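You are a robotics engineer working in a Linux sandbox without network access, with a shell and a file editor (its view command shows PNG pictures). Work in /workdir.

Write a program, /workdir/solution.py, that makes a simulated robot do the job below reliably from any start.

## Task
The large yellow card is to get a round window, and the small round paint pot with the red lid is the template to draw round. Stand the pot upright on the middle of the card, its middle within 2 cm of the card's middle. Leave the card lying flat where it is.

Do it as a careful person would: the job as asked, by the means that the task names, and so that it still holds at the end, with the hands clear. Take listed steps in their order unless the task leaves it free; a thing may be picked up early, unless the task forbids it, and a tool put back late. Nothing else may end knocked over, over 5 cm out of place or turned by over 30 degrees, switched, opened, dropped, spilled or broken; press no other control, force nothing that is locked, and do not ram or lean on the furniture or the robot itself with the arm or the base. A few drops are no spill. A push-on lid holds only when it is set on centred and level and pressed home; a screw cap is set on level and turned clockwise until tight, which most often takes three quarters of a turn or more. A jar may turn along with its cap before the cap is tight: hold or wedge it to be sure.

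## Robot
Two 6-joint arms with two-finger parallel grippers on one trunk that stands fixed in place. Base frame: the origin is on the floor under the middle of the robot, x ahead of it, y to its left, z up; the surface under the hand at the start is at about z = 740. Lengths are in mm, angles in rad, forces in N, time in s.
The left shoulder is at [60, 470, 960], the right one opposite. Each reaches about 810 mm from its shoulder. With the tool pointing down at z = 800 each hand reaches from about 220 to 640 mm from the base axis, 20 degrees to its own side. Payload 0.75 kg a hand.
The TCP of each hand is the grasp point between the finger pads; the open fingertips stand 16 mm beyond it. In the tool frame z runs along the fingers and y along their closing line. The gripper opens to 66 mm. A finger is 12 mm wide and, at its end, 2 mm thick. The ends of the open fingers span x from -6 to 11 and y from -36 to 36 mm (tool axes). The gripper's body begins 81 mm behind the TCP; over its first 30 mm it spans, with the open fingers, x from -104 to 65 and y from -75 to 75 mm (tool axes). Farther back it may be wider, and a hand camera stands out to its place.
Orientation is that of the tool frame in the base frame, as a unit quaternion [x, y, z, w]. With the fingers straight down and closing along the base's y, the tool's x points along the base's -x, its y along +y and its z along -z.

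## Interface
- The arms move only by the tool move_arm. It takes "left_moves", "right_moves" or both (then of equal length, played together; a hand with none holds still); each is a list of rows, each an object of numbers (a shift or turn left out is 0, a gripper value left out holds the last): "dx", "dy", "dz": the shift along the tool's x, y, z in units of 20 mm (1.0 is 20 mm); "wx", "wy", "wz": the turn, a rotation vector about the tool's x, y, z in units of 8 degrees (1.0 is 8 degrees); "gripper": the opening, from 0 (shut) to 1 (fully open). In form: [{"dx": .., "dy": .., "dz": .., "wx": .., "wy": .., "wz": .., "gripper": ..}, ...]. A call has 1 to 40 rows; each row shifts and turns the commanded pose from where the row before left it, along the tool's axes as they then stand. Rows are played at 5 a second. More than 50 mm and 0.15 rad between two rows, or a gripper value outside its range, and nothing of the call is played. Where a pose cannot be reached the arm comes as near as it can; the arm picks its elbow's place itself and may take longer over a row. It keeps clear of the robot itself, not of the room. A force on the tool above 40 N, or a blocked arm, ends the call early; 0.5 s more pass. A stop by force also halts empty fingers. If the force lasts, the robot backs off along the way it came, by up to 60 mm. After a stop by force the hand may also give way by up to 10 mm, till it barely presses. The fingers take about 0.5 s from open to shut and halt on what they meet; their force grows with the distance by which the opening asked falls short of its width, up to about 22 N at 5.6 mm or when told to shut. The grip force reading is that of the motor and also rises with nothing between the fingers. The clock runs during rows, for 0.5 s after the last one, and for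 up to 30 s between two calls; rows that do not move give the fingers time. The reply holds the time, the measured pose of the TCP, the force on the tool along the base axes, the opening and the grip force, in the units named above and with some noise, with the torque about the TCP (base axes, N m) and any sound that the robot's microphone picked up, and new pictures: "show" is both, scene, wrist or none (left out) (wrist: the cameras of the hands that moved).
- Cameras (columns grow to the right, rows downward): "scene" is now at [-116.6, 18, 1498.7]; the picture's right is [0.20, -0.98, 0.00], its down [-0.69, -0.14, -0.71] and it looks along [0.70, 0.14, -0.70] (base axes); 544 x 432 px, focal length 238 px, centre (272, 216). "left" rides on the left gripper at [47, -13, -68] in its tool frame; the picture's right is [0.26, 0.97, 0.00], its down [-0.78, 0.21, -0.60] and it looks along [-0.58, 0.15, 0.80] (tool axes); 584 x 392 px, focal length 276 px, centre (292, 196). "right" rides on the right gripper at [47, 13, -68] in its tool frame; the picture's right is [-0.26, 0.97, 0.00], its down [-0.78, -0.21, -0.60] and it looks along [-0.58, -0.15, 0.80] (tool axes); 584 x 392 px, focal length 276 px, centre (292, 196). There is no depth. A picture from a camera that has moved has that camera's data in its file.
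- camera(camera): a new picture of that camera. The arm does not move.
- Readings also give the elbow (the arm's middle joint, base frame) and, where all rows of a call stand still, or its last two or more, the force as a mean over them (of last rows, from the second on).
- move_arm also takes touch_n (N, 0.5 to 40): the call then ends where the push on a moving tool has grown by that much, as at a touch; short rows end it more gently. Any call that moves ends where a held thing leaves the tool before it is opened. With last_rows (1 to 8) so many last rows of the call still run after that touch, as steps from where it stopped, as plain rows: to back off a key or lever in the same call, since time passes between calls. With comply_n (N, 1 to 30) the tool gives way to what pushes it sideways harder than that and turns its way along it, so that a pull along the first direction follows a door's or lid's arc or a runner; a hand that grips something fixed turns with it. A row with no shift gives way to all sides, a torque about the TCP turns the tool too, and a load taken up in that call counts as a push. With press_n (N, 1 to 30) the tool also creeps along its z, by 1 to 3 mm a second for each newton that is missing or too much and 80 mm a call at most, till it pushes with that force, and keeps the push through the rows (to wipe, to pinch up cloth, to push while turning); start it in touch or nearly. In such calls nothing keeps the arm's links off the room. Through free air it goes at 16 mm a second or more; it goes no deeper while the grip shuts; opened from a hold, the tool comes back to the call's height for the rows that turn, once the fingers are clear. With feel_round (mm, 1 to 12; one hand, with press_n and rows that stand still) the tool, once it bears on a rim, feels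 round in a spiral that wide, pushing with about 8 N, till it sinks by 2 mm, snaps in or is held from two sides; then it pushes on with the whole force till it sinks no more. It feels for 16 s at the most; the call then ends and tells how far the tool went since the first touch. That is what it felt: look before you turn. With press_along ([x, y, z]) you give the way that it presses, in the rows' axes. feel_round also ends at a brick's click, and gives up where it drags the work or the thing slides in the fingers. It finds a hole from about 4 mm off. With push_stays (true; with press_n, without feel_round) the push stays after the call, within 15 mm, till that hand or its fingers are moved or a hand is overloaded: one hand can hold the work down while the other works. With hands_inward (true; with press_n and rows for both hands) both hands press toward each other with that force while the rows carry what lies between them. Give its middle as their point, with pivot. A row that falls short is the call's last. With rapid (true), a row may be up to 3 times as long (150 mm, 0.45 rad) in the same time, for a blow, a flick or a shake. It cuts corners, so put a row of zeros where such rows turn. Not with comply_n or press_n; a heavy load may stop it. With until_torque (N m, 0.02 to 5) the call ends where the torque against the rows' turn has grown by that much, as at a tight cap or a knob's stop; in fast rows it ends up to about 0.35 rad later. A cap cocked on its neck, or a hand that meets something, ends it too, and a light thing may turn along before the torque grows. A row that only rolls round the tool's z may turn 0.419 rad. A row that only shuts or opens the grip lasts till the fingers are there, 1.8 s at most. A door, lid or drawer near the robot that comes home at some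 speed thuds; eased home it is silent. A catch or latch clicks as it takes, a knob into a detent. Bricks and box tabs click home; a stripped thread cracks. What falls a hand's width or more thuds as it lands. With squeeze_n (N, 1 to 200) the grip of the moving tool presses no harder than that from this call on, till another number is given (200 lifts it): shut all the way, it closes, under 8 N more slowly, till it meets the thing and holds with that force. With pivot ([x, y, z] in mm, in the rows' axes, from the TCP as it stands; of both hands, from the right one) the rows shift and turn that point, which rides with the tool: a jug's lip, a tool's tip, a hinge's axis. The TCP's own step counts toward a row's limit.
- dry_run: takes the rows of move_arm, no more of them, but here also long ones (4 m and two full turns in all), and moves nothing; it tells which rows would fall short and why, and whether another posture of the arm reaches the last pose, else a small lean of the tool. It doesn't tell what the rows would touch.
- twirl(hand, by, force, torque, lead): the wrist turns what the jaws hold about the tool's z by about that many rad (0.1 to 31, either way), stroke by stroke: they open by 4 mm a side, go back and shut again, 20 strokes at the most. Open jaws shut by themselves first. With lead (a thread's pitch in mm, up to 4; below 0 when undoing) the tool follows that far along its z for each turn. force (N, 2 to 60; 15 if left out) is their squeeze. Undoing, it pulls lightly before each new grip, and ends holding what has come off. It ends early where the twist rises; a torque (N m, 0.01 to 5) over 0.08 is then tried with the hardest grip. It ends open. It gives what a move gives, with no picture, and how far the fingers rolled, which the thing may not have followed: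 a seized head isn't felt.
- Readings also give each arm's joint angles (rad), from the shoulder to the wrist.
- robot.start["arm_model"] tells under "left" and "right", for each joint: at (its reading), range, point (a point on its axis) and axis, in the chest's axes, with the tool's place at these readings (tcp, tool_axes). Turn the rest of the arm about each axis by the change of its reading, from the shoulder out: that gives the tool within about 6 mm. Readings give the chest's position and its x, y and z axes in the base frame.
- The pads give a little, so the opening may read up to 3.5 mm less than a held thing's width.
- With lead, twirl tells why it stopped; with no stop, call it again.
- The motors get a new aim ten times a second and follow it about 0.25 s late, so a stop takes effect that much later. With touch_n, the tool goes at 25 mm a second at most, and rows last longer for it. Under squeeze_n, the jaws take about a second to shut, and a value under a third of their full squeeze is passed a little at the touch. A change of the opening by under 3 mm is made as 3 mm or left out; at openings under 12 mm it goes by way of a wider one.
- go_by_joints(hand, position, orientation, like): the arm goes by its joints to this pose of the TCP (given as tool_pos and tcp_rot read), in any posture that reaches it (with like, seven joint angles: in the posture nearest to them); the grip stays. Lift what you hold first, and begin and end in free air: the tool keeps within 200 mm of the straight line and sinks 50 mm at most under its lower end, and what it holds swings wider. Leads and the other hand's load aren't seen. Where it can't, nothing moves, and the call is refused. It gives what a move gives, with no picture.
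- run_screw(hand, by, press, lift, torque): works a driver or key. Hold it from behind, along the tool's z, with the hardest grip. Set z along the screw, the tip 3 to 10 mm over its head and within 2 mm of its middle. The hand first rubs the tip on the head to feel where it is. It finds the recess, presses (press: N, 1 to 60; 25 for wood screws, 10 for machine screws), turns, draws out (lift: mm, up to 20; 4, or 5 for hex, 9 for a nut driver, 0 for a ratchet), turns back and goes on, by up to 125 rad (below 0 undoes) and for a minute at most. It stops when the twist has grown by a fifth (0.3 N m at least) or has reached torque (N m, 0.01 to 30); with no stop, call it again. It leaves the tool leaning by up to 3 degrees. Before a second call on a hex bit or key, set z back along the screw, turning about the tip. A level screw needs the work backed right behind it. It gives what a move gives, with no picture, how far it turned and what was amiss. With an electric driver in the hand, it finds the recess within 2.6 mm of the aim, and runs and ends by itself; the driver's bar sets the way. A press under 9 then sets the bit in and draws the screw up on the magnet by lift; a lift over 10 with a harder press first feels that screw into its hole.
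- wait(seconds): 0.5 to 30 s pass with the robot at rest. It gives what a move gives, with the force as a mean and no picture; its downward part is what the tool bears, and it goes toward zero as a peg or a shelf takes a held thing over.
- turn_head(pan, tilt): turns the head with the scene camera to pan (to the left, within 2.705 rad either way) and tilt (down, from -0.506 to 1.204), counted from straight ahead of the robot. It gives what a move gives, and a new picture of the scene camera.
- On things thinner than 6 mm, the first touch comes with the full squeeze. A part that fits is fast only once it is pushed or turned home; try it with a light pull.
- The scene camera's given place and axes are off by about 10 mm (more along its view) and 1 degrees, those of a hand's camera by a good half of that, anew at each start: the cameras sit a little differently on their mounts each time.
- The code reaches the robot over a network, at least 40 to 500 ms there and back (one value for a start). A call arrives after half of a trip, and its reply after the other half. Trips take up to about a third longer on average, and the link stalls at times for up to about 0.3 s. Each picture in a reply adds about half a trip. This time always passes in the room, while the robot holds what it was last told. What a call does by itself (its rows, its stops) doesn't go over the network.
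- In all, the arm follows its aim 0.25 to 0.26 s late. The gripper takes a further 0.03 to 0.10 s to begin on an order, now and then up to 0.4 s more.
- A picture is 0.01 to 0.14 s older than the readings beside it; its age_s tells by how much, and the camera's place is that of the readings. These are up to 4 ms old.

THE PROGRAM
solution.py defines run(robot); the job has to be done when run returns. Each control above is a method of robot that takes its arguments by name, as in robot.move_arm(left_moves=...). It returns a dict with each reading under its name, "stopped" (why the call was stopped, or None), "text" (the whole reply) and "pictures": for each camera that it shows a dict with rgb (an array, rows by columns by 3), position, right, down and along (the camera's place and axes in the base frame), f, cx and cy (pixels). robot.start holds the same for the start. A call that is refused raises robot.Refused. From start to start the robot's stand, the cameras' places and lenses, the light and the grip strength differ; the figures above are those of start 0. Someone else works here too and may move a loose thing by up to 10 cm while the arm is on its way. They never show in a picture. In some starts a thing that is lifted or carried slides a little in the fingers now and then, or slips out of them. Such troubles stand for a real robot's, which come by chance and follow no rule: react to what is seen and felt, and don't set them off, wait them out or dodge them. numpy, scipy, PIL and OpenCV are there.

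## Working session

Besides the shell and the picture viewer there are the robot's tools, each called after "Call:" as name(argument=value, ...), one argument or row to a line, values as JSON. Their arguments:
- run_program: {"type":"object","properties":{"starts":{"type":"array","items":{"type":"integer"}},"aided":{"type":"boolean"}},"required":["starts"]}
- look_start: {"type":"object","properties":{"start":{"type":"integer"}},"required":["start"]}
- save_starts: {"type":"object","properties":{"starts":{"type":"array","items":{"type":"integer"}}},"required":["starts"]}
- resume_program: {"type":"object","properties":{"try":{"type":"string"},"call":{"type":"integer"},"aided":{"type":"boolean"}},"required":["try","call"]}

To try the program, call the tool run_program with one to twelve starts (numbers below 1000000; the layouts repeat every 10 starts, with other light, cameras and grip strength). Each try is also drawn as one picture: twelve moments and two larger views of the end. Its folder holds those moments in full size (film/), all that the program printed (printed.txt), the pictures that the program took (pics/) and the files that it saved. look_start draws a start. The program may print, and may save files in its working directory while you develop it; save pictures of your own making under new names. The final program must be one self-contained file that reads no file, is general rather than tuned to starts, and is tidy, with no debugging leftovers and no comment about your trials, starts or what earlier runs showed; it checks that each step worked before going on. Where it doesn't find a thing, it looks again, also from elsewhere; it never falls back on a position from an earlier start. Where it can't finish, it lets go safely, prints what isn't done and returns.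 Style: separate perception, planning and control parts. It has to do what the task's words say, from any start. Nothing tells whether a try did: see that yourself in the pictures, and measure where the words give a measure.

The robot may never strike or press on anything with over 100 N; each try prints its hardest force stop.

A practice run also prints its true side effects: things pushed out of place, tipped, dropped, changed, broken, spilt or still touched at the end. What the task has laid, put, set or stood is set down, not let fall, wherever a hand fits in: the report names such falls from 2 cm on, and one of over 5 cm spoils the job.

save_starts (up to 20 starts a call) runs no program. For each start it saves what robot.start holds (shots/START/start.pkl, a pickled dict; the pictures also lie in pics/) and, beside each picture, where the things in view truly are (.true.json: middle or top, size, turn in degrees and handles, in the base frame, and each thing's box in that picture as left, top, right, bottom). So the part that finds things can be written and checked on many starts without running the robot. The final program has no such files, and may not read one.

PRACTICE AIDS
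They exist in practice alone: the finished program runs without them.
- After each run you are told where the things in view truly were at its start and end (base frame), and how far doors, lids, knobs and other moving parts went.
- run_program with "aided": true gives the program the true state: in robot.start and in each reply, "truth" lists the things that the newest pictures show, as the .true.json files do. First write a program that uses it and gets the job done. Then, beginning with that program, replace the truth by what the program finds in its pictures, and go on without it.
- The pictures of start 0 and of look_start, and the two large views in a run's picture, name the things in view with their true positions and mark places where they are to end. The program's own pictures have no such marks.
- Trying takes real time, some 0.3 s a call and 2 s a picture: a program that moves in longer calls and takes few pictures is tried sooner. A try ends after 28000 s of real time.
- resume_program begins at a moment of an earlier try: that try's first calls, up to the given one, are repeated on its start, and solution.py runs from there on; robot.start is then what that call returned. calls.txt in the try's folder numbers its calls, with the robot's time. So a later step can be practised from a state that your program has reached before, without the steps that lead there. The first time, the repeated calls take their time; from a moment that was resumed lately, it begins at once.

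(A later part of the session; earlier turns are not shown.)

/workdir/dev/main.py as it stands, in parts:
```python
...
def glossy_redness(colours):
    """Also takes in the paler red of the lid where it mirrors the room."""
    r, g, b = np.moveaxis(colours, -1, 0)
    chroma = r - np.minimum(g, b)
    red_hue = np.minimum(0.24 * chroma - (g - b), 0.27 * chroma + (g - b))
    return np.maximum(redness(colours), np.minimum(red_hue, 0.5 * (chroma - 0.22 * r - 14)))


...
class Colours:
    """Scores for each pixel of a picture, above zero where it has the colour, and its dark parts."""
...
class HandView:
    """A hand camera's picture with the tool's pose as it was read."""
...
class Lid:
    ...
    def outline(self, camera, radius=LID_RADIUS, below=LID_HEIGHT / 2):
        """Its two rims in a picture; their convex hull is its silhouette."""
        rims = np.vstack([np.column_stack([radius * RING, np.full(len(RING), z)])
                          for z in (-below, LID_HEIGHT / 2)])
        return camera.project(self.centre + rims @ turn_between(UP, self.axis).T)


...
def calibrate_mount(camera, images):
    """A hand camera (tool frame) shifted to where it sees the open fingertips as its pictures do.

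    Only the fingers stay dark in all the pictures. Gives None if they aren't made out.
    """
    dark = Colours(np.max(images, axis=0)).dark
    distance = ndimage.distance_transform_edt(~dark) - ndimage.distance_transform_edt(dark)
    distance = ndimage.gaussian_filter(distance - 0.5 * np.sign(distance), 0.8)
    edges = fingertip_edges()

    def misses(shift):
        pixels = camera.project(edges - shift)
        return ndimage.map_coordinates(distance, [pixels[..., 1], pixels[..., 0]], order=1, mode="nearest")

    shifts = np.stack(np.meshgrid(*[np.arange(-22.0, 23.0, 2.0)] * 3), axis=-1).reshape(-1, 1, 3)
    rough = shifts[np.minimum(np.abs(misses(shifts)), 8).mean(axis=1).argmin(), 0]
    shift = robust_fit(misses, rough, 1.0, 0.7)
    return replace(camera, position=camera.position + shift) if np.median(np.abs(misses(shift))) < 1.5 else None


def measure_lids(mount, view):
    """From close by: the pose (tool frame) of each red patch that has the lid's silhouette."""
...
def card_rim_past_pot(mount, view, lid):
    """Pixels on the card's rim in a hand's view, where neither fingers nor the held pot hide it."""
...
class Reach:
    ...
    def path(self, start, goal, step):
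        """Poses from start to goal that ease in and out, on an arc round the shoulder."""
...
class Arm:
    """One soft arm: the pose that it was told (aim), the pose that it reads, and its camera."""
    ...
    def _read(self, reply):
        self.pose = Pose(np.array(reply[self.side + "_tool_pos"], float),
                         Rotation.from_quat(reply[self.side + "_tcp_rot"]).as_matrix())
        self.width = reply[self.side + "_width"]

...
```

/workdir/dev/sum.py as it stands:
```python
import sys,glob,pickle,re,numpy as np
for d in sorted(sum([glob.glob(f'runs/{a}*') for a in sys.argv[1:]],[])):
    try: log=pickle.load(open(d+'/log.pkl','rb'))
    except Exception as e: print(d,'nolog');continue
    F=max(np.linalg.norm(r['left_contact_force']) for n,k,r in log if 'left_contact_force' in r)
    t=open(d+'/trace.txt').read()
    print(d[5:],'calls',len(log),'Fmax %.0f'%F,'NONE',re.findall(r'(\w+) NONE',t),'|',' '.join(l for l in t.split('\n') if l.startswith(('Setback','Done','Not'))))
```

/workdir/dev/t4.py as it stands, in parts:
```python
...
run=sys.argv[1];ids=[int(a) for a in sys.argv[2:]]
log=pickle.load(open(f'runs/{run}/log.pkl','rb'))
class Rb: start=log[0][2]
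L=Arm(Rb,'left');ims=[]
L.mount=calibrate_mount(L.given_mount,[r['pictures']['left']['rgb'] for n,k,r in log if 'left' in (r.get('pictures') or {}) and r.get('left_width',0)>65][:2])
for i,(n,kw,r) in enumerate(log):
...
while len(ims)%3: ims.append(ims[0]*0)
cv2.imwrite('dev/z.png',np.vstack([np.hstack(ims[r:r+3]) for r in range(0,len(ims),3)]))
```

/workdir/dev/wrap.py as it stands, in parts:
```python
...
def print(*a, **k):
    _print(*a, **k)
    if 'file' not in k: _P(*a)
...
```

Call:
run_program(
  starts=[121,232,343,454,565,676,787,898,909,1010,2021,3032],
)

```text
start 121: the program ran to its end; ended at 61 s after 44 calls; force stops 0; side effects: none; picture: runs/009_start121/film.png
truly, at the start (base frame, mm): paint pot middle [380.0, 10.0, 760.0], turned -90.0 degrees; perforated card middle [593.0, 146.0, 744.0], its own corners [[522.0, 249.0, 742.0], [514.0, 50.0, 742.0], [664.0, 44.0, 742.0], [672.0, 243.0, 742.0]], 100% lying open; paint pot lid middle [380.0, 10.0, 776.0], turned -90.0 degrees; steel ruler middle [601.0, 321.0, 742.0], turned 179.0 degrees; paper strip middle [500.0, -114.0, 740.0], its own corners [[402.0, -78.0, 740.0], [595.0, -160.0, 740.0], [599.0, -151.0, 740.0], [406.0, -69.0, 740.0]], 100% lying open; cutting mat middle [600.0, 150.0, 741.0], turned -90.0 degrees; paper folding stick middle [485.0, -225.0, 743.0], turned -4.0 degrees; perforated card middle [495.0, 585.0, 742.0], its own corners [[417.0, 682.0, 740.0], [424.0, 483.0, 740.0], [573.0, 488.0, 740.0], [566.0, 687.0, 740.0]], 100% lying open; glue stick cap middle [605.0, -215.0, 816.0], turned -90.0 degrees; glue stick middle [605.0, -215.0, 778.0], turned -90.0 degrees; postcard middle [655.0, 570.0, 740.0], its own corners [[617.0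, 651.0, 740.0], [594.0, 505.0, 742.0], [693.0, 489.0, 740.0], [716.0, 635.0, 740.0]], 100% lying open
truly, at the end (base frame, mm): paint pot middle [593.0, 135.0, 762.0], turned -67.0 degrees; perforated card middle [594.0, 145.0, 743.0], its own corners [[523.0, 248.0, 742.0], [515.0, 49.0, 742.0], [665.0, 42.0, 742.0], [673.0, 242.0, 742.0]], 100% lying open; wooden gift tag middle [465.0, -350.0, 741.0], turned -96.0 degrees; wooden gift tag middle [460.0, -445.0, 741.0], turned -85.0 degrees; paper folding stick middle [485.0, -225.0, 743.0], turned -4.0 degrees; glue stick cap middle [605.0, -215.0, 816.0], turned -90.0 degrees; perforated card middle [495.0, 585.0, 742.0], its own corners [[417.0, 682.0, 740.0], [424.0, 483.0, 740.0], [573.0, 488.0, 740.0], [566.0, 687.0, 740.0]], 100% lying open; wooden plaque middle [590.0, -415.0, 743.0], turned -86.0 degrees; steel ruler middle [601.0, 321.0, 742.0], turned 179.0 degrees; eraser middle [600.0, -290.0, 745.0], turned -22.0 degrees; glue stick middle [605.0, -215.0, 778.0], turned -90.0 degrees; paper strip middle [500.0, -114.0, 740.0], its own corners [[402.0, -78.0, 740.0], [595.0, -160.0, 740.0], [599.0, -151.0, 740.0], [406.0, -69.0, 740.0]], 100% lying open; paint pot lid middle [593.0, 135.0, 779.0], turned -67.0 degrees
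truly, parts that move: corner rounder button slides from 0 (shut) to 8 (open) mm: -0 at the start, -0 to -0 on the way, -0 at the end; embosser upper die slides from 0 (shut) to 4 (open) mm: -0 at the start, -0 to -0 on the way, -0 at the end; punch drawer slides from 0 (shut) to 92 (open) mm: 0 at the start, 0 to 0 on the way, 0 at the end; embosser lever turns from 0 (shut) to 28 (open) degrees: -0 at the start, -0 to -0 on the way, -0 at the end; circle punch ram slides from 0 (shut) to 4 (open) mm: -0 at the start, -0 to -0 on the way, -0 at the end
Done: the pot stands upright on the card, 11 mm from its middle.

start 232: the program ran to its end; ended at 60 s after 41 calls; force stops 0; side effects: none; picture: runs/009_start232/film.png
truly, at the start (base frame, mm): paint pot middle [380.0, -40.0, 760.0], turned -90.0 degrees; perforated card middle [593.0, 96.0, 744.0], its own corners [[522.0, 199.0, 742.0], [514.0, -1.0, 742.0], [664.0, -7.0, 742.0], [672.0, 193.0, 742.0]], 100% lying open; paint pot lid middle [380.0, -40.0, 776.0], turned -90.0 degrees; paper strip middle [500.0, -164.0, 740.0], its own corners [[402.0, -128.0, 740.0], [595.0, -210.0, 740.0], [599.0, -201.0, 740.0], [406.0, -119.0, 740.0]], 100% lying open; paper folding stick middle [485.0, -275.0, 743.0], turned -4.0 degrees; glue stick cap middle [605.0, -265.0, 816.0], turned -90.0 degrees; glue stick middle [605.0, -265.0, 778.0], turned -90.0 degrees; cutting mat middle [600.0, 100.0, 741.0], turned -90.0 degrees; eraser middle [600.0, -340.0, 745.0], turned -22.0 degrees; wooden gift tag middle [465.0, -400.0, 741.0], turned -96.0 degrees; steel ruler middle [601.0, 271.0, 742.0], turned 179.0 degrees; thanks stamp middle [705.0, -278.0, 768.0], turned -71.0 degrees
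truly, at the end (base frame, mm): paint pot middle [595.0, 94.0, 762.0], turned -69.0 degrees; perforated card middle [593.0, 96.0, 743.0], its own corners [[522.0, 199.0, 742.0], [514.0, -1.0, 742.0], [664.0, -7.0, 742.0], [672.0, 193.0, 742.0]], 100% lying open; wooden gift tag middle [465.0, -400.0, 741.0], turned -96.0 degrees; wooden gift tag middle [460.0, -495.0, 741.0], turned -85.0 degrees; paper folding stick middle [485.0, -275.0, 743.0], turned -4.0 degrees; perforated card middle [495.0, 535.0, 742.0], its own corners [[417.0, 632.0, 740.0], [424.0, 432.0, 740.0], [574.0, 438.0, 740.0], [567.0, 637.0, 740.0]], 100% lying open; glue stick cap middle [605.0, -265.0, 816.0], turned -90.0 degrees; paper strip middle [500.0, -164.0, 740.0], its own corners [[402.0, -128.0, 740.0], [595.0, -210.0, 740.0], [599.0, -201.0, 740.0], [406.0, -119.0, 740.0]], 100% lying open; glue stick middle [605.0, -265.0, 778.0], turned -90.0 degrees; eraser middle [600.0, -340.0, 745.0], turned -22.0 degrees; wooden plaque middle [590.0, -465.0, 743.0], turned -86.0 degrees; steel ruler middle [601.0, 271.0, 742.0], turned 179.0 degrees
truly, parts that move: corner rounder button slides from 0 (shut) to 8 (open) mm: -0 at the start, -0 to -0 on the way, -0 at the end; embosser upper die slides from 0 (shut) to 4 (open) mm: -0 at the start, -0 to -0 on the way, -0 at the end; punch drawer slides from 0 (shut) to 92 (open) mm: 0 at the start, 0 to 0 on the way, 0 at the end; embosser lever turns from 0 (shut) to 28 (open) degrees: -0 at the start, -0 to -0 on the way, -0 at the end; circle punch ram slides from 0 (shut) to 4 (open) mm: -0 at the start, -0 to -0 on the way, -0 at the end
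Done: the pot stands upright on the card, 2 mm from its middle.

start 343: the program ran to its end; ended at 60 s after 44 calls; force stops 0; side effects: none; picture: runs/009_start343/film.png
truly, at the start (base frame, mm): paint pot middle [430.0, 10.0, 760.0], turned -90.0 degrees; perforated card middle [643.0, 146.0, 744.0], its own corners [[572.0, 249.0, 742.0], [564.0, 49.0, 742.0], [714.0, 43.0, 742.0], [722.0, 243.0, 742.0]], 100% lying open; paint pot lid middle [430.0, 10.0, 776.0], turned -90.0 degrees; paper strip middle [550.0, -114.0, 740.0], its own corners [[452.0, -78.0, 740.0], [645.0, -160.0, 740.0], [649.0, -151.0, 740.0], [456.0, -69.0, 740.0]], 100% lying open; paper folding stick middle [535.0, -225.0, 743.0], turned -4.0 degrees; steel ruler middle [651.0, 321.0, 742.0], turned 179.0 degrees; cutting mat middle [650.0, 150.0, 741.0], turned -90.0 degrees; glue stick cap middle [655.0, -215.0, 816.0], turned -90.0 degrees; glue stick middle [655.0, -215.0, 778.0], turned -90.0 degrees; wooden gift tag middle [515.0, -350.0, 741.0], turned -96.0 degrees; perforated card middle [545.0, 585.0, 742.0], its own corners [[467.0, 682.0, 740.0], [474.0, 482.0, 740.0], [624.0, 488.0, 740.0], [617.0, 687.0, 740.0]], 100% lying open
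truly, at the end (base frame, mm): paint pot middle [649.0, 144.0, 762.0], turned -78.0 degrees; perforated card middle [643.0, 146.0, 743.0], its own corners [[572.0, 249.0, 742.0], [565.0, 49.0, 742.0], [714.0, 43.0, 742.0], [722.0, 243.0, 742.0]], 100% lying open; wooden gift tag middle [515.0, -350.0, 741.0], turned -96.0 degrees; wooden gift tag middle [510.0, -445.0, 741.0], turned -85.0 degrees; paper folding stick middle [535.0, -225.0, 743.0], turned -4.0 degrees; perforated card middle [545.0, 585.0, 742.0], its own corners [[467.0, 682.0, 740.0], [474.0, 482.0, 740.0], [624.0, 488.0, 740.0], [617.0, 687.0, 740.0]], 100% lying open; glue stick cap middle [655.0, -215.0, 816.0], turned -90.0 degrees
truly, parts that move: corner rounder button slides from 0 (shut) to 8 (open) mm: -0 at the start, -0 to -0 on the way, -0 at the end; embosser upper die slides from 0 (shut) to 4 (open) mm: -0 at the start, -0 to -0 on the way, -0 at the end; punch drawer slides from 0 (shut) to 92 (open) mm: 0 at the start, 0 to 0 on the way, 0 at the end; embosser lever turns from 0 (shut) to 28 (open) degrees: -0 at the start, -0 to -0 on the way, -0 at the end
Done: the pot stands upright on the card, 6 mm from its middle.

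start 454: the program ran to its end; ended at 60 s after 40 calls; force stops 0; side effects: none; picture: runs/009_start454/film.png
truly, at the start (base frame, mm): paint pot middle [380.0, 10.0, 760.0], turned -90.0 degrees; perforated card middle [593.0, 146.0, 744.0], its own corners [[522.0, 249.0, 742.0], [514.0, 50.0, 742.0], [664.0, 44.0, 742.0], [672.0, 243.0, 742.0]], 100% lying open; paint pot lid middle [380.0, 10.0, 776.0], turned -90.0 degrees; paper strip middle [500.0, -114.0, 740.0], its own corners [[402.0, -78.0, 740.0], [595.0, -160.0, 740.0], [599.0, -151.0, 740.0], [406.0, -69.0, 740.0]], 100% lying open; paper folding stick middle [485.0, -225.0, 743.0], turned -4.0 degrees; glue stick cap middle [605.0, -215.0, 816.0], turned -90.0 degrees; cutting mat middle [600.0, 150.0, 741.0], turned -90.0 degrees; glue stick middle [605.0, -215.0, 778.0], turned -90.0 degrees; steel ruler middle [601.0, 321.0, 742.0], turned 179.0 degrees; wooden gift tag middle [465.0, -350.0, 741.0], turned -96.0 degrees; eraser middle [600.0, -290.0, 745.0], turned -22.0 degrees
truly, at the end (base frame, mm): paint pot middle [602.0, 144.0, 762.0], turned -66.0 degrees; perforated card middle [594.0, 146.0, 743.0], its own corners [[523.0, 249.0, 742.0], [515.0, 49.0, 742.0], [665.0, 43.0, 742.0], [672.0, 243.0, 742.0]], 100% lying open; wooden gift tag middle [465.0, -350.0, 741.0], turned -96.0 degrees; wooden gift tag middle [460.0, -445.0, 741.0], turned -85.0 degrees; paper folding stick middle [485.0, -225.0, 743.0], turned -4.0 degrees; glue stick cap middle [605.0, -215.0, 816.0], turned -90.0 degrees; perforated card middle [495.0, 585.0, 742.0], its own corners [[417.0, 682.0, 740.0], [424.0, 483.0, 740.0], [573.0, 488.0, 740.0], [566.0, 687.0,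 740.0]], 100% lying open; wooden plaque middle [590.0, -415.0, 743.0], turned -86.0 degrees; steel ruler middle [601.0, 321.0, 742.0], turned 179.0 degrees; eraser middle [600.0, -290.0, 745.0], turned -22.0 degrees; glue stick middle [605.0, -215.0, 778.0], turned -90.0 degrees; paper strip middle [500.0, -114.0, 740.0], its own corners [[402.0, -78.0, 740.0], [595.0, -160.0, 740.0], [599.0, -151.0, 740.0], [406.0, -69.0, 740.0]], 100% lying open; green-backed scouring sponge middle [580.0, -575.0, 756.0]; paint pot lid middle [602.0, 144.0, 779.0], turned -66.0 degrees
truly, parts that move: corner rounder button slides from 0 (shut) to 8 (open) mm: -0 at the start, -0 to -0 on the way, -0 at the end; embosser upper die slides from 0 (shut) to 4 (open) mm: -0 at the start, -0 to -0 on the way, -0 at the end; punch drawer slides from 0 (shut) to 92 (open) mm: 0 at the start, 0 to 0 on the way, 0 at the end; embosser lever turns from 0 (shut) to 28 (open) degrees: -0 at the start, -0 to -0 on the way, -0 at the end
Done: the pot stands upright on the card, 8 mm from its middle.

start 565: the program ran to its end; ended at 62 s after 36 calls; force stops 0; side effects: none; picture: runs/009_start565/film.png
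truly, at the start (base frame, mm): paint pot middle [380.0, -40.0, 760.0], turned -90.0 degrees; perforated card middle [593.0, 96.0, 744.0], its own corners [[522.0, 199.0, 742.0], [514.0, -1.0, 742.0], [664.0, -7.0, 742.0], [672.0, 193.0, 742.0]], 100% lying open; paper strip middle [500.0, -164.0, 740.0], its own corners [[402.0, -128.0, 740.0], [595.0, -210.0, 740.0], [599.0, -201.0, 740.0], [406.0, -119.0, 740.0]], 100% lying open; paper folding stick middle [485.0, -275.0, 743.0], turned -4.0 degrees; paint pot lid middle [380.0, -40.0, 776.0], turned -90.0 degrees; glue stick cap middle [605.0, -265.0, 816.0], turned -90.0 degrees; glue stick middle [605.0, -265.0, 778.0], turned -90.0 degrees; wooden gift tag middle [465.0, -400.0, 741.0], turned -96.0 degrees; steel ruler middle [601.0, 271.0, 742.0], turned 179.0 degrees; cutting mat middle [600.0, 100.0, 741.0], turned -90.0 degrees; eraser middle [600.0, -340.0, 745.0], turned -22.0 degrees; thanks stamp middle [705.0, -278.0, 768.0], turned -71.0 degrees; wooden gift tag middle [460.0, -495.0, 741.0], turned -85.0 degrees; wooden plaque middle [590.0, -465.0, 743.0], turned -86.0 degrees; for you stamp middle [728.0, -347.0, 768.0], turned -114.0 degrees; hello stamp middle [684.0, -428.0, 768.0], turned -84.0 degrees
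truly, at the end (base frame, mm): paint pot middle [591.0, 95.0, 762.0], turned -71.0 degrees; perforated card middle [593.0, 96.0, 743.0], its own corners [[522.0, 199.0, 742.0], [514.0, -1.0, 742.0], [664.0, -7.0, 742.0], [672.0, 193.0, 742.0]], 100% lying open; wooden gift tag middle [465.0, -400.0, 741.0], turned -96.0 degrees; paper folding stick middle [485.0, -275.0, 743.0], turned -4.0 degrees; wooden gift tag middle [460.0, -495.0, 741.0], turned -85.0 degrees; perforated card middle [495.0, 535.0, 742.0], its own corners [[417.0, 632.0, 740.0], [424.0, 432.0, 740.0], [574.0, 438.0, 740.0], [567.0, 637.0, 740.0]], 100% lying open; glue stick cap middle [605.0, -265.0, 816.0], turned -90.0 degrees; paper strip middle [500.0, -164.0, 740.0], its own corners [[402.0, -128.0, 740.0], [595.0, -210.0, 740.0], [599.0, -201.0, 740.0], [406.0, -119.0, 740.0]], 100% lying open; glue stick middle [605.0, -265.0, 778.0], turned -90.0 degrees; eraser middle [600.0, -340.0, 745.0], turned -22.0 degrees; wooden plaque middle [590.0, -465.0, 743.0], turned -86.0 degrees; steel ruler middle [601.0, 271.0, 742.0], turned 179.0 degrees
truly, parts that move: corner rounder button slides from 0 (shut) to 8 (open) mm: -0 at the start, -0 to -0 on the way, -0 at the end; punch drawer slides from 0 (shut) to 92 (open) mm: 0 at the start, 0 to 0 on the way, 0 at the end; embosser lever turns from 0 (shut) to 28 (open) degrees: -0 at the start, -0 to -0 on the way, -0 at the end; circle punch lever turns from 0 (shut) to 24 (open) degrees: -0 at the start, -0 to -0 on the way, -0 at the end; circle punch ram slides from 0 (shut) to 4 (open) mm: -0 at the start, -0 to -0 on the way, -0 at the end; embosser upper die slides from 0 (shut) to 4 (open) mm: -0 at the start, -0 to -0 on the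 way, -0 at the end
Done: the pot stands upright on the card, 5 mm from its middle.

start 676: the program ran to its end; ended at 62 s after 42 calls; force stops 0; side effects: none; picture: runs/009_start676/film.png
truly, at the start (base frame, mm): paint pot middle [430.0, 10.0, 760.0], turned -90.0 degrees; perforated card middle [643.0, 146.0, 744.0], its own corners [[572.0, 249.0, 742.0], [564.0, 49.0, 742.0], [714.0, 43.0, 742.0], [722.0, 243.0, 742.0]], 100% lying open; paint pot lid middle [430.0, 10.0, 776.0], turned -90.0 degrees; paper strip middle [550.0, -114.0, 740.0], its own corners [[452.0, -78.0, 740.0], [645.0, -160.0, 740.0], [649.0, -151.0, 740.0], [456.0, -69.0, 740.0]], 100% lying open; paper folding stick middle [535.0, -225.0, 743.0], turned -4.0 degrees; cutting mat middle [650.0, 150.0, 741.0], turned -90.0 degrees; glue stick cap middle [655.0, -215.0, 816.0], turned -90.0 degrees; steel ruler middle [651.0, 321.0, 742.0], turned 179.0 degrees; glue stick middle [655.0, -215.0, 778.0], turned -90.0 degrees; wooden gift tag middle [515.0, -350.0, 741.0], turned -96.0 degrees; eraser middle [650.0, -290.0, 745.0], turned -22.0 degrees
truly, at the end (base frame, mm): paint pot middle [644.0, 150.0, 762.0], turned -84.0 degrees; perforated card middle [643.0, 146.0, 743.0], its own corners [[573.0, 249.0, 742.0], [564.0, 49.0, 742.0], [714.0, 43.0, 742.0], [723.0, 242.0, 742.0]], 100% lying open; wooden gift tag middle [515.0, -350.0, 741.0], turned -96.0 degrees; wooden gift tag middle [510.0, -445.0, 741.0], turned -85.0 degrees; paper folding stick middle [535.0, -225.0, 743.0], turned -4.0 degrees; perforated card middle [545.0, 585.0, 742.0], its own corners [[467.0, 682.0, 740.0], [474.0, 482.0, 740.0], [624.0, 488.0, 740.0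], [617.0, 687.0, 740.0]], 100% lying open; glue stick cap middle [655.0, -215.0, 816.0], turned -90.0 degrees; wooden plaque middle [640.0, -415.0, 743.0], turned -86.0 degrees
truly, parts that move: corner rounder button slides from 0 (shut) to 8 (open) mm: -0 at the start, -0 to -0 on the way, -0 at the end; punch drawer slides from 0 (shut) to 92 (open) mm: 0 at the start, 0 to 0 on the way, 0 at the end; embosser lever turns from 0 (shut) to 28 (open) degrees: -0 at the start, -0 to -0 on the way, -0 at the end; circle punch ram slides from 0 (shut) to 4 (open) mm: -0 at the start, -0 to -0 on the way, -0 at the end; circle punch lever turns from 0 (shut) to 24 (open) degrees: -0 at the start, -0 to -0 on the way, -0 at the end; embosser upper die slides from 0 (shut) to 4 (open) mm: -0 at the start, -0 to -0 on the way, -0 at the end
Done: the pot stands upright on the card, 3 mm from its middle.

start 787: the program ran to its end; ended at 51 s after 38 calls; force stops 0; side effects: none; picture: runs/009_start787/film.png
truly, at the start (base frame, mm): paint pot middle [380.0, 10.0, 760.0], turned -90.0 degrees; perforated card middle [593.0, 146.0, 744.0], its own corners [[522.0, 249.0, 742.0], [514.0, 50.0, 742.0], [664.0, 44.0, 742.0], [672.0, 243.0, 742.0]], 100% lying open; paint pot lid middle [380.0, 10.0, 776.0], turned -90.0 degrees; paper strip middle [500.0, -114.0, 740.0], its own corners [[402.0, -78.0, 740.0], [595.0, -160.0, 740.0], [599.0, -151.0, 740.0], [406.0, -69.0, 740.0]], 100% lying open; paper folding stick middle [485.0, -225.0, 743.0], turned -4.0 degrees; glue stick cap middle [605.0, -215.0, 816.0], turned -90.0 degrees; glue stick middle [605.0, -215.0, 778.0], turned -90.0 degrees; steel ruler middle [601.0, 321.0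, 742.0], turned 179.0 degrees; wooden gift tag middle [465.0, -350.0, 741.0], turned -96.0 degrees; cutting mat middle [600.0, 150.0, 741.0], turned -90.0 degrees; eraser middle [600.0, -290.0, 745.0], turned -22.0 degrees; perforated card middle [495.0, 585.0, 742.0], its own corners [[417.0, 682.0, 740.0], [424.0, 483.0, 740.0], [573.0, 488.0, 740.0], [566.0, 687.0, 740.0]], 100% lying open; wooden gift tag middle [460.0, -445.0, 741.0], turned -85.0 degrees
truly, at the end (base frame, mm): paint pot middle [595.0, 144.0, 762.0], turned -65.0 degrees; perforated card middle [594.0, 146.0, 743.0], its own corners [[523.0, 249.0, 742.0], [515.0, 49.0, 742.0], [665.0, 43.0, 742.0], [673.0, 242.0, 742.0]], 100% lying open; wooden gift tag middle [465.0, -350.0, 741.0], turned -96.0 degrees; wooden gift tag middle [460.0, -445.0, 741.0], turned -85.0 degrees; paper folding stick middle [485.0, -225.0, 743.0], turned -4.0 degrees; perforated card middle [495.0, 585.0, 742.0], its own corners [[417.0, 682.0, 740.0], [424.0, 483.0, 740.0], [573.0, 488.0, 740.0], [566.0, 687.0, 740.0]], 100% lying open; glue stick cap middle [605.0, -215.0, 816.0], turned -90.0 degrees; wooden plaque middle [590.0, -415.0, 743.0], turned -86.0 degrees; steel ruler middle [601.0, 321.0, 742.0], turned 179.0 degrees; eraser middle [600.0, -290.0, 745.0], turned -22.0 degrees; glue stick middle [605.0, -215.0, 778.0], turned -90.0 degrees; paper strip middle [500.0, -114.0, 740.0], its own corners [[402.0, -78.0, 740.0], [595.0, -160.0, 740.0], [599.0, -151.0, 740.0], [406.0, -69.0, 740.0]], 100% lying open; green-backed scouring sponge middle [580.0, -575.0, 756.0]; paint pot lid middle [595.0, 144.0, 779.0], turned -65.0 degrees
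truly, parts that move: corner rounder button slides from 0 (shut) to 8 (open) mm: -0 at the start, -0 to -0 on the way, -0 at the end; embosser upper die slides from 0 (shut) to 4 (open) mm: -0 at the start, -0 to -0 on the way, -0 at the end; embosser lever turns from 0 (shut) to 28 (open) degrees: -0 at the start, -0 to -0 on the way, -0 at the end; punch drawer slides from 0 (shut) to 92 (open) mm: 0 at the start, 0 to 0 on the way, 0 at the end; circle punch ram slides from 0 (shut) to 4 (open) mm: -0 at the start, -0 to -0 on the way, -0 at the end
Done: the pot stands upright on the card, 2 mm from its middle.

start 898: the program ran to its end; ended at 74 s after 41 calls; force stops 0; side effects: none; picture: runs/009_start898/film.png
truly, at the start (base frame, mm): paint pot middle [380.0, -40.0, 760.0], turned -90.0 degrees; perforated card middle [593.0, 96.0, 744.0], its own corners [[522.0, 199.0, 742.0], [514.0, -1.0, 742.0], [664.0, -7.0, 742.0], [672.0, 193.0, 742.0]], 100% lying open; paint pot lid middle [380.0, -40.0, 776.0], turned -90.0 degrees; paper strip middle [500.0, -164.0, 740.0], its own corners [[402.0, -128.0, 740.0], [595.0, -210.0, 740.0], [599.0, -201.0, 740.0], [406.0, -119.0, 740.0]], 100% lying open; paper folding stick middle [485.0, -275.0, 743.0], turned -4.0 degrees; cutting mat middle [600.0, 100.0, 741.0], turned -90.0 degrees; glue stick cap middle [605.0, -265.0, 816.0], turned -90.0 degrees; steel ruler middle [601.0, 271.0, 742.0], turned 179.0 degrees; glue stick middle [605.0, -265.0, 778.0], turned -90.0 degrees; wooden gift tag middle [465.0, -400.0, 741.0], turned -96.0 degrees
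truly, at the end (base frame, mm): paint pot middle [594.0, 97.0, 762.0], turned -67.0 degrees; perforated card middle [593.0, 96.0, 743.0], its own corners [[522.0, 199.0, 742.0], [514.0, -1.0, 742.0], [664.0, -7.0, 742.0], [672.0, 193.0, 742.0]], 100% lying open; wooden gift tag middle [465.0, -400.0, 741.0], turned -96.0 degrees; paper folding stick middle [485.0, -275.0, 743.0], turned -4.0 degrees; wooden gift tag middle [460.0, -495.0, 741.0], turned -85.0 degrees; perforated card middle [495.0, 535.0, 742.0], its own corners [[417.0, 632.0, 740.0], [424.0, 432.0, 740.0], [574.0, 438.0, 740.0], [567.0, 637.0, 740.0]], 100% lying open; glue stick cap middle [605.0, -265.0, 816.0], turned -90.0 degrees; paper strip middle [500.0, -164.0, 740.0], its own corners [[402.0, -128.0, 740.0], [595.0, -210.0, 740.0], [599.0, -201.0, 740.0], [406.0, -119.0, 740.0]], 100% lying open; glue stick middle [605.0, -265.0, 778.0], turned -90.0 degrees; eraser middle [600.0, -340.0, 745.0], turned -22.0 degrees; wooden plaque middle [590.0, -465.0, 743.0], turned -86.0 degrees; steel ruler middle [601.0, 271.0, 742.0], turned 179.0 degrees
truly, parts that move: corner rounder button slides from 0 (shut) to 8 (open) mm: -0 at the start, -0 to -0 on the way, -0 at the end; punch drawer slides from 0 (shut) to 92 (open) mm: 0 at the start, 0 to 0 on the way, 0 at the end; embosser lever turns from 0 (shut) to 28 (open) degrees: -0 at the start, -0 to -0 on the way, -0 at the end; embosser upper die slides from 0 (shut) to 4 (open) mm: -0 at the start, -0 to -0 on the way, -0 at the end; circle punch ram slides from 0 (shut) to 4 (open) mm: -0 at the start, -0 to -0 on the way, -0 at the end
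Done: the pot stands upright on the card, 1 mm from its middle.

start 909: the program ran to its end; ended at 79 s after 49 calls; force stops 0; side effects: none; picture: runs/009_start909/film.png
truly, at the start (base frame, mm): paint pot middle [430.0, 10.0, 760.0], turned -90.0 degrees; perforated card middle [643.0, 146.0, 744.0], its own corners [[572.0, 249.0, 742.0], [564.0, 49.0, 742.0], [714.0, 43.0, 742.0], [722.0, 243.0, 742.0]], 100% lying open; paint pot lid middle [430.0, 10.0, 776.0], turned -90.0 degrees; paper strip middle [550.0, -114.0, 740.0], its own corners [[452.0, -78.0, 740.0], [645.0, -160.0, 740.0], [649.0, -151.0, 740.0], [456.0, -69.0, 740.0]], 100% lying open; paper folding stick middle [535.0, -225.0, 743.0], turned -4.0 degrees; glue stick cap middle [655.0, -215.0, 816.0], turned -90.0 degrees; glue stick middle [655.0, -215.0, 778.0], turned -90.0 degrees; wooden gift tag middle [515.0, -350.0, 741.0], turned -96.0 degrees; cutting mat middle [650.0, 150.0, 741.0], turned -90.0 degrees; steel ruler middle [651.0, 321.0, 742.0], turned 179.0 degrees; eraser middle [650.0, -290.0, 745.0], turned -22.0 degrees
truly, at the end (base frame, mm): paint pot middle [647.0, 150.0, 762.0], turned -86.0 degrees; perforated card middle [643.0, 146.0, 743.0], its own corners [[572.0, 249.0, 742.0], [564.0, 49.0, 742.0], [714.0, 43.0, 742.0], [722.0, 243.0, 742.0]], 100% lying open; wooden gift tag middle [515.0, -350.0, 741.0], turned -96.0 degrees; wooden gift tag middle [510.0, -445.0, 741.0], turned -85.0 degrees; paper folding stick middle [535.0, -225.0, 743.0], turned -4.0 degrees; perforated card middle [545.0, 585.0, 742.0], its own corners [[467.0, 682.0, 740.0], [474.0, 482.0, 740.0], [624.0, 488.0, 740.0], [617.0, 687.0, 740.0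]], 100% lying open; glue stick cap middle [655.0, -215.0, 816.0], turned -90.0 degrees; wooden plaque middle [640.0, -415.0, 743.0], turned -86.0 degrees
truly, parts that move: corner rounder button slides from 0 (shut) to 8 (open) mm: -0 at the start, -0 to -0 on the way, -0 at the end; embosser upper die slides from 0 (shut) to 4 (open) mm: -0 at the start, -0 to -0 on the way, -0 at the end; embosser lever turns from 0 (shut) to 28 (open) degrees: -0 at the start, -0 to -0 on the way, -0 at the end; punch drawer slides from 0 (shut) to 92 (open) mm: 0 at the start, 0 to 0 on the way, 0 at the end; circle punch lever turns from 0 (shut) to 24 (open) degrees: -0 at the start, -0 to -0 on the way, -0 at the end
Done: the pot stands upright on the card, 6 mm from its middle.

start 1010: the program ran to its end; ended at 58 s after 43 calls; force stops 0; side effects: none; picture: runs/009_start1010/film.png
truly, at the start (base frame, mm): paint pot middle [430.0, 10.0, 760.0], turned -90.0 degrees; perforated card middle [643.0, 146.0, 744.0], its own corners [[572.0, 249.0, 742.0], [564.0, 49.0, 742.0], [714.0, 43.0, 742.0], [722.0, 243.0, 742.0]], 100% lying open; paint pot lid middle [430.0, 10.0, 776.0], turned -90.0 degrees; paper strip middle [550.0, -114.0, 740.0], its own corners [[452.0, -78.0, 740.0], [645.0, -160.0, 740.0], [649.0, -151.0, 740.0], [456.0, -69.0, 740.0]], 100% lying open; paper folding stick middle [535.0, -225.0, 743.0], turned -4.0 degrees; cutting mat middle [650.0, 150.0, 741.0], turned -90.0 degrees; glue stick cap middle [655.0, -215.0, 816.0], turned -90.0 degrees; wooden gift tag middle [515.0, -350.0, 741.0], turned -96.0 degrees; steel ruler middle [651.0, 321.0, 742.0], turned 179.0 degrees; glue stick middle [655.0, -215.0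, 778.0], turned -90.0 degrees; eraser middle [650.0, -290.0, 745.0], turned -22.0 degrees; wooden gift tag middle [510.0, -445.0, 741.0], turned -85.0 degrees
truly, at the end (base frame, mm): paint pot middle [644.0, 143.0, 762.0], turned -78.0 degrees; perforated card middle [643.0, 146.0, 743.0], its own corners [[572.0, 249.0, 742.0], [564.0, 49.0, 742.0], [714.0, 43.0, 742.0], [722.0, 243.0, 742.0]], 100% lying open; wooden gift tag middle [515.0, -350.0, 741.0], turned -96.0 degrees; wooden gift tag middle [510.0, -445.0, 741.0], turned -85.0 degrees; paper folding stick middle [535.0, -225.0, 743.0], turned -4.0 degrees; perforated card middle [545.0, 585.0, 742.0], its own corners [[467.0, 682.0, 740.0], [474.0, 482.0, 740.0], [624.0, 488.0, 740.0], [617.0, 687.0, 740.0]], 100% lying open; glue stick cap middle [655.0, -215.0, 816.0], turned -90.0 degrees; wooden plaque middle [640.0, -415.0, 743.0], turned -86.0 degrees
truly, parts that move: corner rounder button slides from 0 (shut) to 8 (open) mm: -0 at the start, -0 to -0 on the way, -0 at the end; punch drawer slides from 0 (shut) to 92 (open) mm: 0 at the start, 0 to 0 on the way, 0 at the end; embosser lever turns from 0 (shut) to 28 (open) degrees: -0 at the start, -0 to -0 on the way, -0 at the end; circle punch ram slides from 0 (shut) to 4 (open) mm: -0 at the start, -0 to -0 on the way, -0 at the end; embosser upper die slides from 0 (shut) to 4 (open) mm: -0 at the start, -0 to -0 on the way, -0 at the end; circle punch lever turns from 0 (shut) to 24 (open) degrees: -0 at the start, -0 to -0 on the way, -0 at the end
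Done: the pot stands upright on the card, 3 mm from its middle.

start 2021: the program ran to its end; ended at 61 s after 43 calls; force stops 0; side effects: none; picture: runs/009_start2021/film.png
truly, at the start (base frame, mm): paint pot middle [380.0, 10.0, 760.0], turned -90.0 degrees; perforated card middle [593.0, 146.0, 744.0], its own corners [[522.0, 249.0, 742.0], [514.0, 49.0, 742.0], [664.0, 43.0, 742.0], [672.0, 243.0, 742.0]], 100% lying open; paint pot lid middle [380.0, 10.0, 776.0], turned -90.0 degrees; steel ruler middle [601.0, 321.0, 742.0], turned 179.0 degrees; cutting mat middle [600.0, 150.0, 741.0], turned -90.0 degrees; paper strip middle [500.0, -114.0, 740.0], its own corners [[402.0, -78.0, 740.0], [595.0, -160.0, 740.0], [599.0, -151.0, 740.0], [406.0, -69.0, 740.0]], 100% lying open; paper folding stick middle [485.0, -225.0, 743.0], turned -4.0 degrees; glue stick cap middle [605.0, -215.0, 816.0], turned -90.0 degrees; perforated card middle [495.0, 585.0, 742.0], its own corners [[417.0, 682.0, 740.0], [424.0, 482.0, 740.0], [574.0, 488.0, 740.0], [567.0, 687.0, 740.0]], 100% lying open
truly, at the end (base frame, mm): paint pot middle [599.0, 144.0, 762.0], turned -66.0 degrees; perforated card middle [593.0, 146.0, 743.0], its own corners [[522.0, 249.0, 742.0], [514.0, 49.0, 742.0], [664.0, 43.0, 742.0], [672.0, 243.0, 742.0]], 100% lying open; wooden gift tag middle [465.0, -350.0, 741.0], turned -96.0 degrees; wooden gift tag middle [460.0, -445.0, 741.0], turned -85.0 degrees; paper folding stick middle [485.0, -225.0, 743.0], turned -4.0 degrees; glue stick cap middle [605.0, -215.0, 816.0], turned -90.0 degrees; perforated card middle [495.0, 585.0, 742.0], its own corners [[417.0, 682.0, 740.0], [424.0, 482.0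, 740.0], [574.0, 488.0, 740.0], [567.0, 687.0, 740.0]], 100% lying open; wooden plaque middle [590.0, -415.0, 743.0], turned -86.0 degrees; steel ruler middle [601.0, 321.0, 742.0], turned 179.0 degrees; eraser middle [600.0, -290.0, 745.0], turned -22.0 degrees; glue stick middle [605.0, -215.0, 778.0], turned -90.0 degrees; paper strip middle [500.0, -114.0, 740.0], its own corners [[402.0, -78.0, 740.0], [595.0, -160.0, 740.0], [599.0, -151.0, 740.0], [406.0, -69.0, 740.0]], 100% lying open; green-backed scouring sponge middle [580.0, -575.0, 756.0]
truly, parts that move: corner rounder button slides from 0 (shut) to 8 (open) mm: -0 at the start, -0 to -0 on the way, -0 at the end; embosser upper die slides from 0 (shut) to 4 (open) mm: -0 at the start, -0 to -0 on the way, -0 at the end; punch drawer slides from 0 (shut) to 92 (open) mm: 0 at the start, 0 to 0 on the way, 0 at the end; embosser lever turns from 0 (shut) to 28 (open) degrees: -0 at the start, -0 to -0 on the way, -0 at the end; circle punch ram slides from 0 (shut) to 4 (open) mm: -0 at the start, -0 to -0 on the way, -0 at the end
Done: the pot stands upright on the card, 7 mm from its middle.

start 3032: the program ran to its end; ended at 65 s after 42 calls; force stops 0; side effects: none; picture: runs/009_start3032/film.png
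truly, at the start (base frame, mm): paint pot middle [380.0, -40.0, 760.0], turned -90.0 degrees; perforated card middle [593.0, 96.0, 744.0], its own corners [[522.0, 199.0, 742.0], [514.0, -1.0, 742.0], [664.0, -7.0, 742.0], [672.0, 193.0, 742.0]], 100% lying open; paint pot lid middle [380.0, -40.0, 776.0], turned -90.0 degrees; cutting mat middle [600.0, 100.0, 741.0], turned -90.0 degrees; paper strip middle [500.0, -164.0, 740.0], its own corners [[402.0, -128.0, 740.0], [595.0, -210.0, 740.0], [599.0, -201.0, 740.0], [406.0, -119.0, 740.0]], 100% lying open; steel ruler middle [601.0, 271.0, 742.0], turned 179.0 degrees; paper folding stick middle [485.0, -275.0, 743.0], turned -4.0 degrees; glue stick cap middle [605.0, -265.0, 816.0], turned -90.0 degrees; glue stick middle [605.0, -265.0, 778.0], turned -90.0 degrees; wooden gift tag middle [465.0, -400.0, 741.0], turned -96.0 degrees; eraser middle [600.0, -340.0, 745.0], turned -22.0 degrees
truly, at the end (base frame, mm): paint pot middle [589.0, 92.0, 762.0], turned -72.0 degrees; perforated card middle [593.0, 96.0, 743.0], its own corners [[522.0, 199.0, 742.0], [514.0, -1.0, 742.0], [664.0, -7.0, 742.0], [672.0, 193.0, 742.0]], 100% lying open; wooden gift tag middle [465.0, -400.0, 741.0], turned -96.0 degrees; wooden gift tag middle [460.0, -495.0, 741.0], turned -85.0 degrees; paper folding stick middle [485.0, -275.0, 743.0], turned -4.0 degrees; perforated card middle [495.0, 535.0, 742.0], its own corners [[417.0, 632.0, 740.0], [424.0, 432.0, 740.0], [574.0, 438.0, 740.0], [567.0, 637.0, 740.0]], 100% lying open; glue stick cap middle [605.0, -265.0, 816.0], turned -90.0 degrees; paper strip middle [500.0, -164.0, 740.0], its own corners [[402.0, -128.0, 740.0], [595.0, -210.0, 740.0], [599.0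, -201.0, 740.0], [406.0, -119.0, 740.0]], 100% lying open; glue stick middle [605.0, -265.0, 778.0], turned -90.0 degrees; eraser middle [600.0, -340.0, 745.0], turned -22.0 degrees; wooden plaque middle [590.0, -465.0, 743.0], turned -86.0 degrees; steel ruler middle [601.0, 271.0, 742.0], turned 179.0 degrees
truly, parts that move: corner rounder button slides from 0 (shut) to 8 (open) mm: -0 at the start, -0 to -0 on the way, -0 at the end; embosser upper die slides from 0 (shut) to 4 (open) mm: -0 at the start, -0 to -0 on the way, -0 at the end; punch drawer slides from 0 (shut) to 92 (open) mm: 0 at the start, 0 to 0 on the way, 0 at the end; embosser lever turns from 0 (shut) to 28 (open) degrees: -0 at the start, -0 to -0 on the way, -0 at the end
Done: the pot stands upright on the card, 7 mm from its middle.
```

```bash
cd /workdir; python3 dev/sum.py 009 | cut -c1-110; grep -v '#' runs/009_start121/trace.txt | sed 's/truth.*//' | tail -12; sed -n '/measure_card/,$p' runs/009_start121/trace.txt | grep '#' | head -14 | cut -c1-80; echo; sed 's/truth.*//' runs/009_start909/trace.txt | sed -n '8,38p' | cut -c1-90
```

```text
009_start1010 calls 44 Fmax 29 NONE [] | Done: the pot stands upright on the card, 3 mm from its middle.
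009_start121 calls 45 Fmax 26 NONE ['measure_card'] | Done: the pot stands upright on the card, 11 mm from its
009_start2021 calls 44 Fmax 27 NONE [] | Done: the pot stands upright on the card, 7 mm from its middle.
009_start232 calls 42 Fmax 26 NONE [] | Done: the pot stands upright on the card, 2 mm from its middle.
009_start3032 calls 43 Fmax 25 NONE [] | Done: the pot stands upright on the card, 7 mm from its middle.
009_start343 calls 45 Fmax 32 NONE [] | Done: the pot stands upright on the card, 6 mm from its middle.
009_start454 calls 41 Fmax 25 NONE ['sight_held_lid'] | Done: the pot stands upright on the card, 8 mm from it
009_start565 calls 37 Fmax 28 NONE [] | Done: the pot stands upright on the card, 5 mm from its middle.
009_start676 calls 43 Fmax 26 NONE [] | Done: the pot stands upright on the card, 3 mm from its middle.
009_start787 calls 39 Fmax 25 NONE [] | Done: the pot stands upright on the card, 2 mm from its middle.
009_start898 calls 42 Fmax 30 NONE [] | Done: the pot stands upright on the card, 1 mm from its middle.
009_start909 calls 50 Fmax 30 NONE [] | Done: the pot stands upright on the card, 6 mm from its middle.
sight_pot [-0.2  2.3 18.6] base [382.6   7.7 771.5] skew [ 3.2 -1.2 -1.5] 
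sight_pot [ 1.7  1.8 -6.4] base [382.4  10.  773.4] skew [ 3.6 -2.4 -1.9] 
sight_held_lid [ 2.   0.4 -6.7] axis [-2.7 -3.5] 
sight_held_lid [ 1.9  0.3 -6.5] axis [-2.2 -5. ] 
sight_held_lid [ 1.7  0.3 -6.2] axis [-1.7 -3.9] 
sight_held_lid [ 2.   0.3 -6.6] axis [-0.6 -4.2] 
measure_card NONE 
sight_held_lid [ 2.   0.4 -6.6] axis [-0.3 -4.5] 
sight_pot [-15.8   4.3 167.5] base [596.3 128.2 765.5] skew [ 3.3  0.  -1.4] 
find_pot [576.1 122.6 776. ] 
find_card [579.8 133.  740. ] [199.2 149.7] 
Done: the pot stands upright on the card, 11 mm from its middle.
   #30 move_arm t=43.0 l [595.1, 132.4, 783.7] F [-20.8, 12.9, 3.2] w 48.2 
   #31 move_arm t=43.8 l [595.4, 132.3, 783.9] F [-20.0, 12.1, 3.6] w 48.2 
   #32 move_arm t=44.8 l [595.4, 132.3, 780.4] F [-20.3, 12.3, 4.3] w 48.2 
   #33 move_arm t=45.6 l [596.0, 132.1, 777.0] F [-18.8, 11.7, 4.8] w 48.2 
   #34 move_arm t=46.5 l [596.7, 131.7, 775.7] F [-11.2, 6.4, 3.8] w 48.2 
   #35 move_arm t=47.4 l [596.4, 132.2, 771.4] F [-18.1, 11.1, 4.8] w 48.2 
   #36 move_arm t=48.2 l [597.5, 131.3, 771.3] F [-14.1, 7.6, 7.0] w 48.2 
   #37 move_arm t=49.0 l [598.3, 131.0, 771.4] F [-17.2, 10.8, 8.7] w 48.2 
   #38 move_arm t=49.9 l [598.7, 130.9, 771.5] F [-19.0, 11.2, 3.4] w 48.2 
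   #39 move_arm t=51.3 l [598.7, 131.2, 771.8] F [-19.4, 12.5, 3.0] w 65.9 
   #40 move_arm t=53.4 l [597.3, 132.0, 824.3] F [-1.8, 1.1, -8.5] w 65.9 
   #41 move_arm t=55.2 l [531.1, 173.7, 914.0] F [16.7, -11.0, -2.6] w 65.9 
   #42 move_arm t=56.0 l [530.6, 174.1, 913.5] F [17.0, -11.1, -2.5] w 65.9 
   #43 move_arm t=59.6 l [300.9, 369.3, 1027.1] F [12.1, -6.7, 2.7] w 65.9 

calibrate_mount [-18.8   8.7  22.8] 
sight_pot [-17.1 -23.8 150. ] base [429.4   0.9 775.7] skew [ 1.5  0.5 -0.6] 
find_pot [454.9   7.6 776. ] 
   #7 move_arm t=16.6 l [402.4, 21.7, 829.8] F [-4.3, 7.2, 5.1] w 66.0 
   #8 move_arm t=17.6 l [402.3, 21.6, 829.6] F [-2.7, 6.2, 5.9] w 66.0 
sight_pot [ 3.9 -2.  61.8] base [429.3   2.7 777.1] skew [-0.4  1.3  0.3] 
   #9 move_arm t=19.3 l [407.3, 12.6, 811.6] F [-7.4, 11.5, 5.9] w 66.0 
   #10 move_arm t=20.4 l [411.0, 13.6, 811.6] F [-1.5, -0.8, 3.5] w 66.0 
   #11 move_arm t=21.4 l [411.1, 13.7, 811.5] F [-1.7, -0.1, 3.8] w 66.0 
sight_pot [ 3.3  0.  39.7] base [428.6   2.6 777.5] skew [ 0.2  1.3 -0.1] 
   #12 move_arm t=23.1 l [421.8, 8.7, 794.9] F [-8.7, 11.0, 5.6] w 66.0 
   #13 move_arm t=24.2 l [422.7, 7.0, 795.0] F [-7.7, 12.9, 5.9] w 66.0 
   #14 move_arm t=25.2 l [422.9, 6.7, 795.0] F [-7.9, 11.9, 5.0] w 66.0 
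sight_pot [ 5.  -0.5 18. ] base [427.9   3.2 777.3] skew [ 0.2  2.7 -0. ] 
   #15 move_arm t=27.0 l [428.2, 0.1, 777.9] F [-9.2, 12.6, 6.2] w 66.0 
   #16 move_arm t=28.1 l [430.5, 0.7, 774.8] F [-9.5, 11.8, 6.7] w 66.0 
   #17 move_arm t=29.1 l [430.8, 0.5, 774.8] F [-9.0, 10.6, 6.0] w 66.0 
sight_pot [ 1.1  0.6 -5.9] base [427.6   3.4 778.9] skew [ 0.4  1.  -0.2] 
   #18 move_arm t=31.3 l [431.1, 0.2, 774.9] F [-7.1, 8.9, 5.7] w 48.4 
   #19 move_arm t=32.4 l [431.2, 0.1, 774.9] F [-5.6, 8.9, 6.5] w 48.4 
sight_held_lid [ 1.3  0.1 -6. ] axis [-1.2  0.3] 
   #20 move_arm t=34.7 l [430.2, 3.1, 787.2] F [4.0, -5.6, -10.9] w 48.4 
   #21 move_arm t=36.0 l [430.9, 3.4, 804.0] F [2.0, -2.9, -10.3] w 48.4 
   #22 move_arm t=37.0 l [430.7, 3.4, 804.7] F [2.6, -4.1, -10.5] w 48.4 
sight_held_lid [ 1.4  0.  -5.9] axis [ 0.2 -0.7] 
   #23 move_arm t=40.7 l [561.4, 81.2, 803.0] F [-16.6, 12.1, 3.0] w 48.4 
   #24 move_arm t=41.8 l [561.6, 81.1, 803.0] F [-15.9, 11.5, 3.4] w 48.4 
sight_held_lid [ 1.6 -0.4 -4.8] axis [2.2 1.9] 
   #25 move_arm t=44.9 l [651.8, 141.2, 803.3] F [-22.4, 11.7, 1.8] w 48.4 
   #26 move_arm t=45.9 l [652.3, 141.4, 802.9] F [-21.8, 11.3, 2.4] w 48.4 
sight_held_lid [ 1.4 -0.  -5.9] axis [-0.2  1. ] 
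```

```bash
cd /workdir; grep -B1 NONE runs/009_start121/trace.txt runs/009_start454/trace.txt | cut -c1-110; grep -h calibrate_mount runs/009*/trace.txt | cut -c16-36 | sed 's/tr.*//' | tr '\n' ' '; grep -B6 'measure_card NONE' runs/009_start121/trace.txt | cut -c1-60;  grep -B1 'held_lid NONE' runs/009_start454/trace.txt | head -1 | cut -c1-8
```

```text
runs/009_start121/trace.txt-sight_held_lid [ 2.   0.3 -6.6] axis [-0.6 -4.2] truth None
runs/009_start121/trace.txt:measure_card NONE truth None
--
runs/009_start454/trace.txt-   #23 move_arm t=35.8 l [498.4, 80.5, 796.1] F [-13.4, 12.6, 2.5] w 48.4 
runs/009_start454/trace.txt:sight_held_lid NONE truth None
 [ 0.7 -0.5  2.8]   [ 8.5 -1.6 -4.1]   [  9.   -4.3 -14.7]   [ 3.3 -1.7  0.5]   [-14.4   3.4   9.3]   [-11.    2.7  12.3]   [-8.4  0.3  8.9]   [-3.  -3.6  0.1]   [  1.9  -3.2 -10.4]   [3.4 2.5 5.3]   [ 2.8 -3.7 -9.2]   [-18.8   8.7  22.8]     #26 move_arm t=36.9 l [496.6, 74.7, 796.9] F [-14.7, 12.4
   #27 move_arm t=37.7 l [496.9, 74.6, 797.0] F [-14.5, 11.3
sight_held_lid [ 1.7  0.3 -6.2] axis [-1.7 -3.9] truth None
   #28 move_arm t=40.5 l [590.0, 134.1, 797.3] F [-22.4, 12.
   #29 move_arm t=41.3 l [590.2, 134.1, 797.5] F [-20.9, 11.
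sight_held_lid [ 2.   0.3 -6.6] axis [-0.6 -4.2] truth None
measure_card NONE truth None
   #23 m
```

```bash
cd /workdir; cat > dev/t7.py <<'EOF'
import sys,pickle,json,time
sys.path.insert(0,'dev')
from main import *
np.set_printoptions(precision=1,suppress=True,linewidth=200)
ims=[]
for a in sys.argv[1:]:
    run,i=a.split(':');i=int(i)
    log=pickle.load(open(f'runs/{run}/log.pkl','rb'))
    class Rb: start=log[0][2]
    L=Arm(Rb,'left')
    L.mount=calibrate_mount(L.given_mount,[r['pictures']['left']['rgb'] for n,k,r in log if 'left' in (r.get('pictures') or {}) and r.get('left_width',0)>65][:2])
    r=log[i][2];L._read(r);rgb=r['pictures']['left']['rgb'];col=Colours(rgb);v=HandView(col,L.pose);lids=list(measure_lids(L.mount,v))
    print(a,L.width,[(lid.centre,np.degrees(L.pose.axes@lid.axis)) for lid in lids])
    im=np.ascontiguousarray(rgb[:,:,::-1])
    for m,c in((glossy_redness(col.image)>0,(255,255,0)),(col.yellow>0,(255,0,0))):
        cv2.drawContours(im,cv2.findContours(m.astype(np.uint8),cv2.RETR_LIST,cv2.CHAIN_APPROX_NONE)[0],-1,c,1)
    for lid in lids:
        cv2.polylines(im,[cv2.convexHull(np.rint(lid.outline(L.mount)*8).astype(np.int32))],True,(0,255,0),1,cv2.LINE_AA,3)
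        if L.width<60:
            for p in card_rim_past_pot(L.mount,v,lid): cv2.circle(im,tuple(int(x) for x in p),2,(0,0,255),-1)
    cv2.putText(im,a,(4,280),0,0.6,(0,255,255),2);ims.append(im[:290])
while len(ims)%3: ims.append(ims[0]*0)
cv2.imwrite('dev/z.png',np.vstack([np.hstack(ims[r:r+3]) for r in range(0,len(ims),3)]))
EOF
python3 dev/t7.py 009_start121:27 009_start121:29 009_start454:23
```

```text
009_start121:27 48.2 [(array([ 1.7,  0.3, -6.2]), array([-1.7, -3.9, 57.1]))]
009_start121:29 48.2 [(array([ 2. ,  0.3, -6.6]), array([-0.6, -4.2, 57.1]))]
009_start454:23 48.4 []
```

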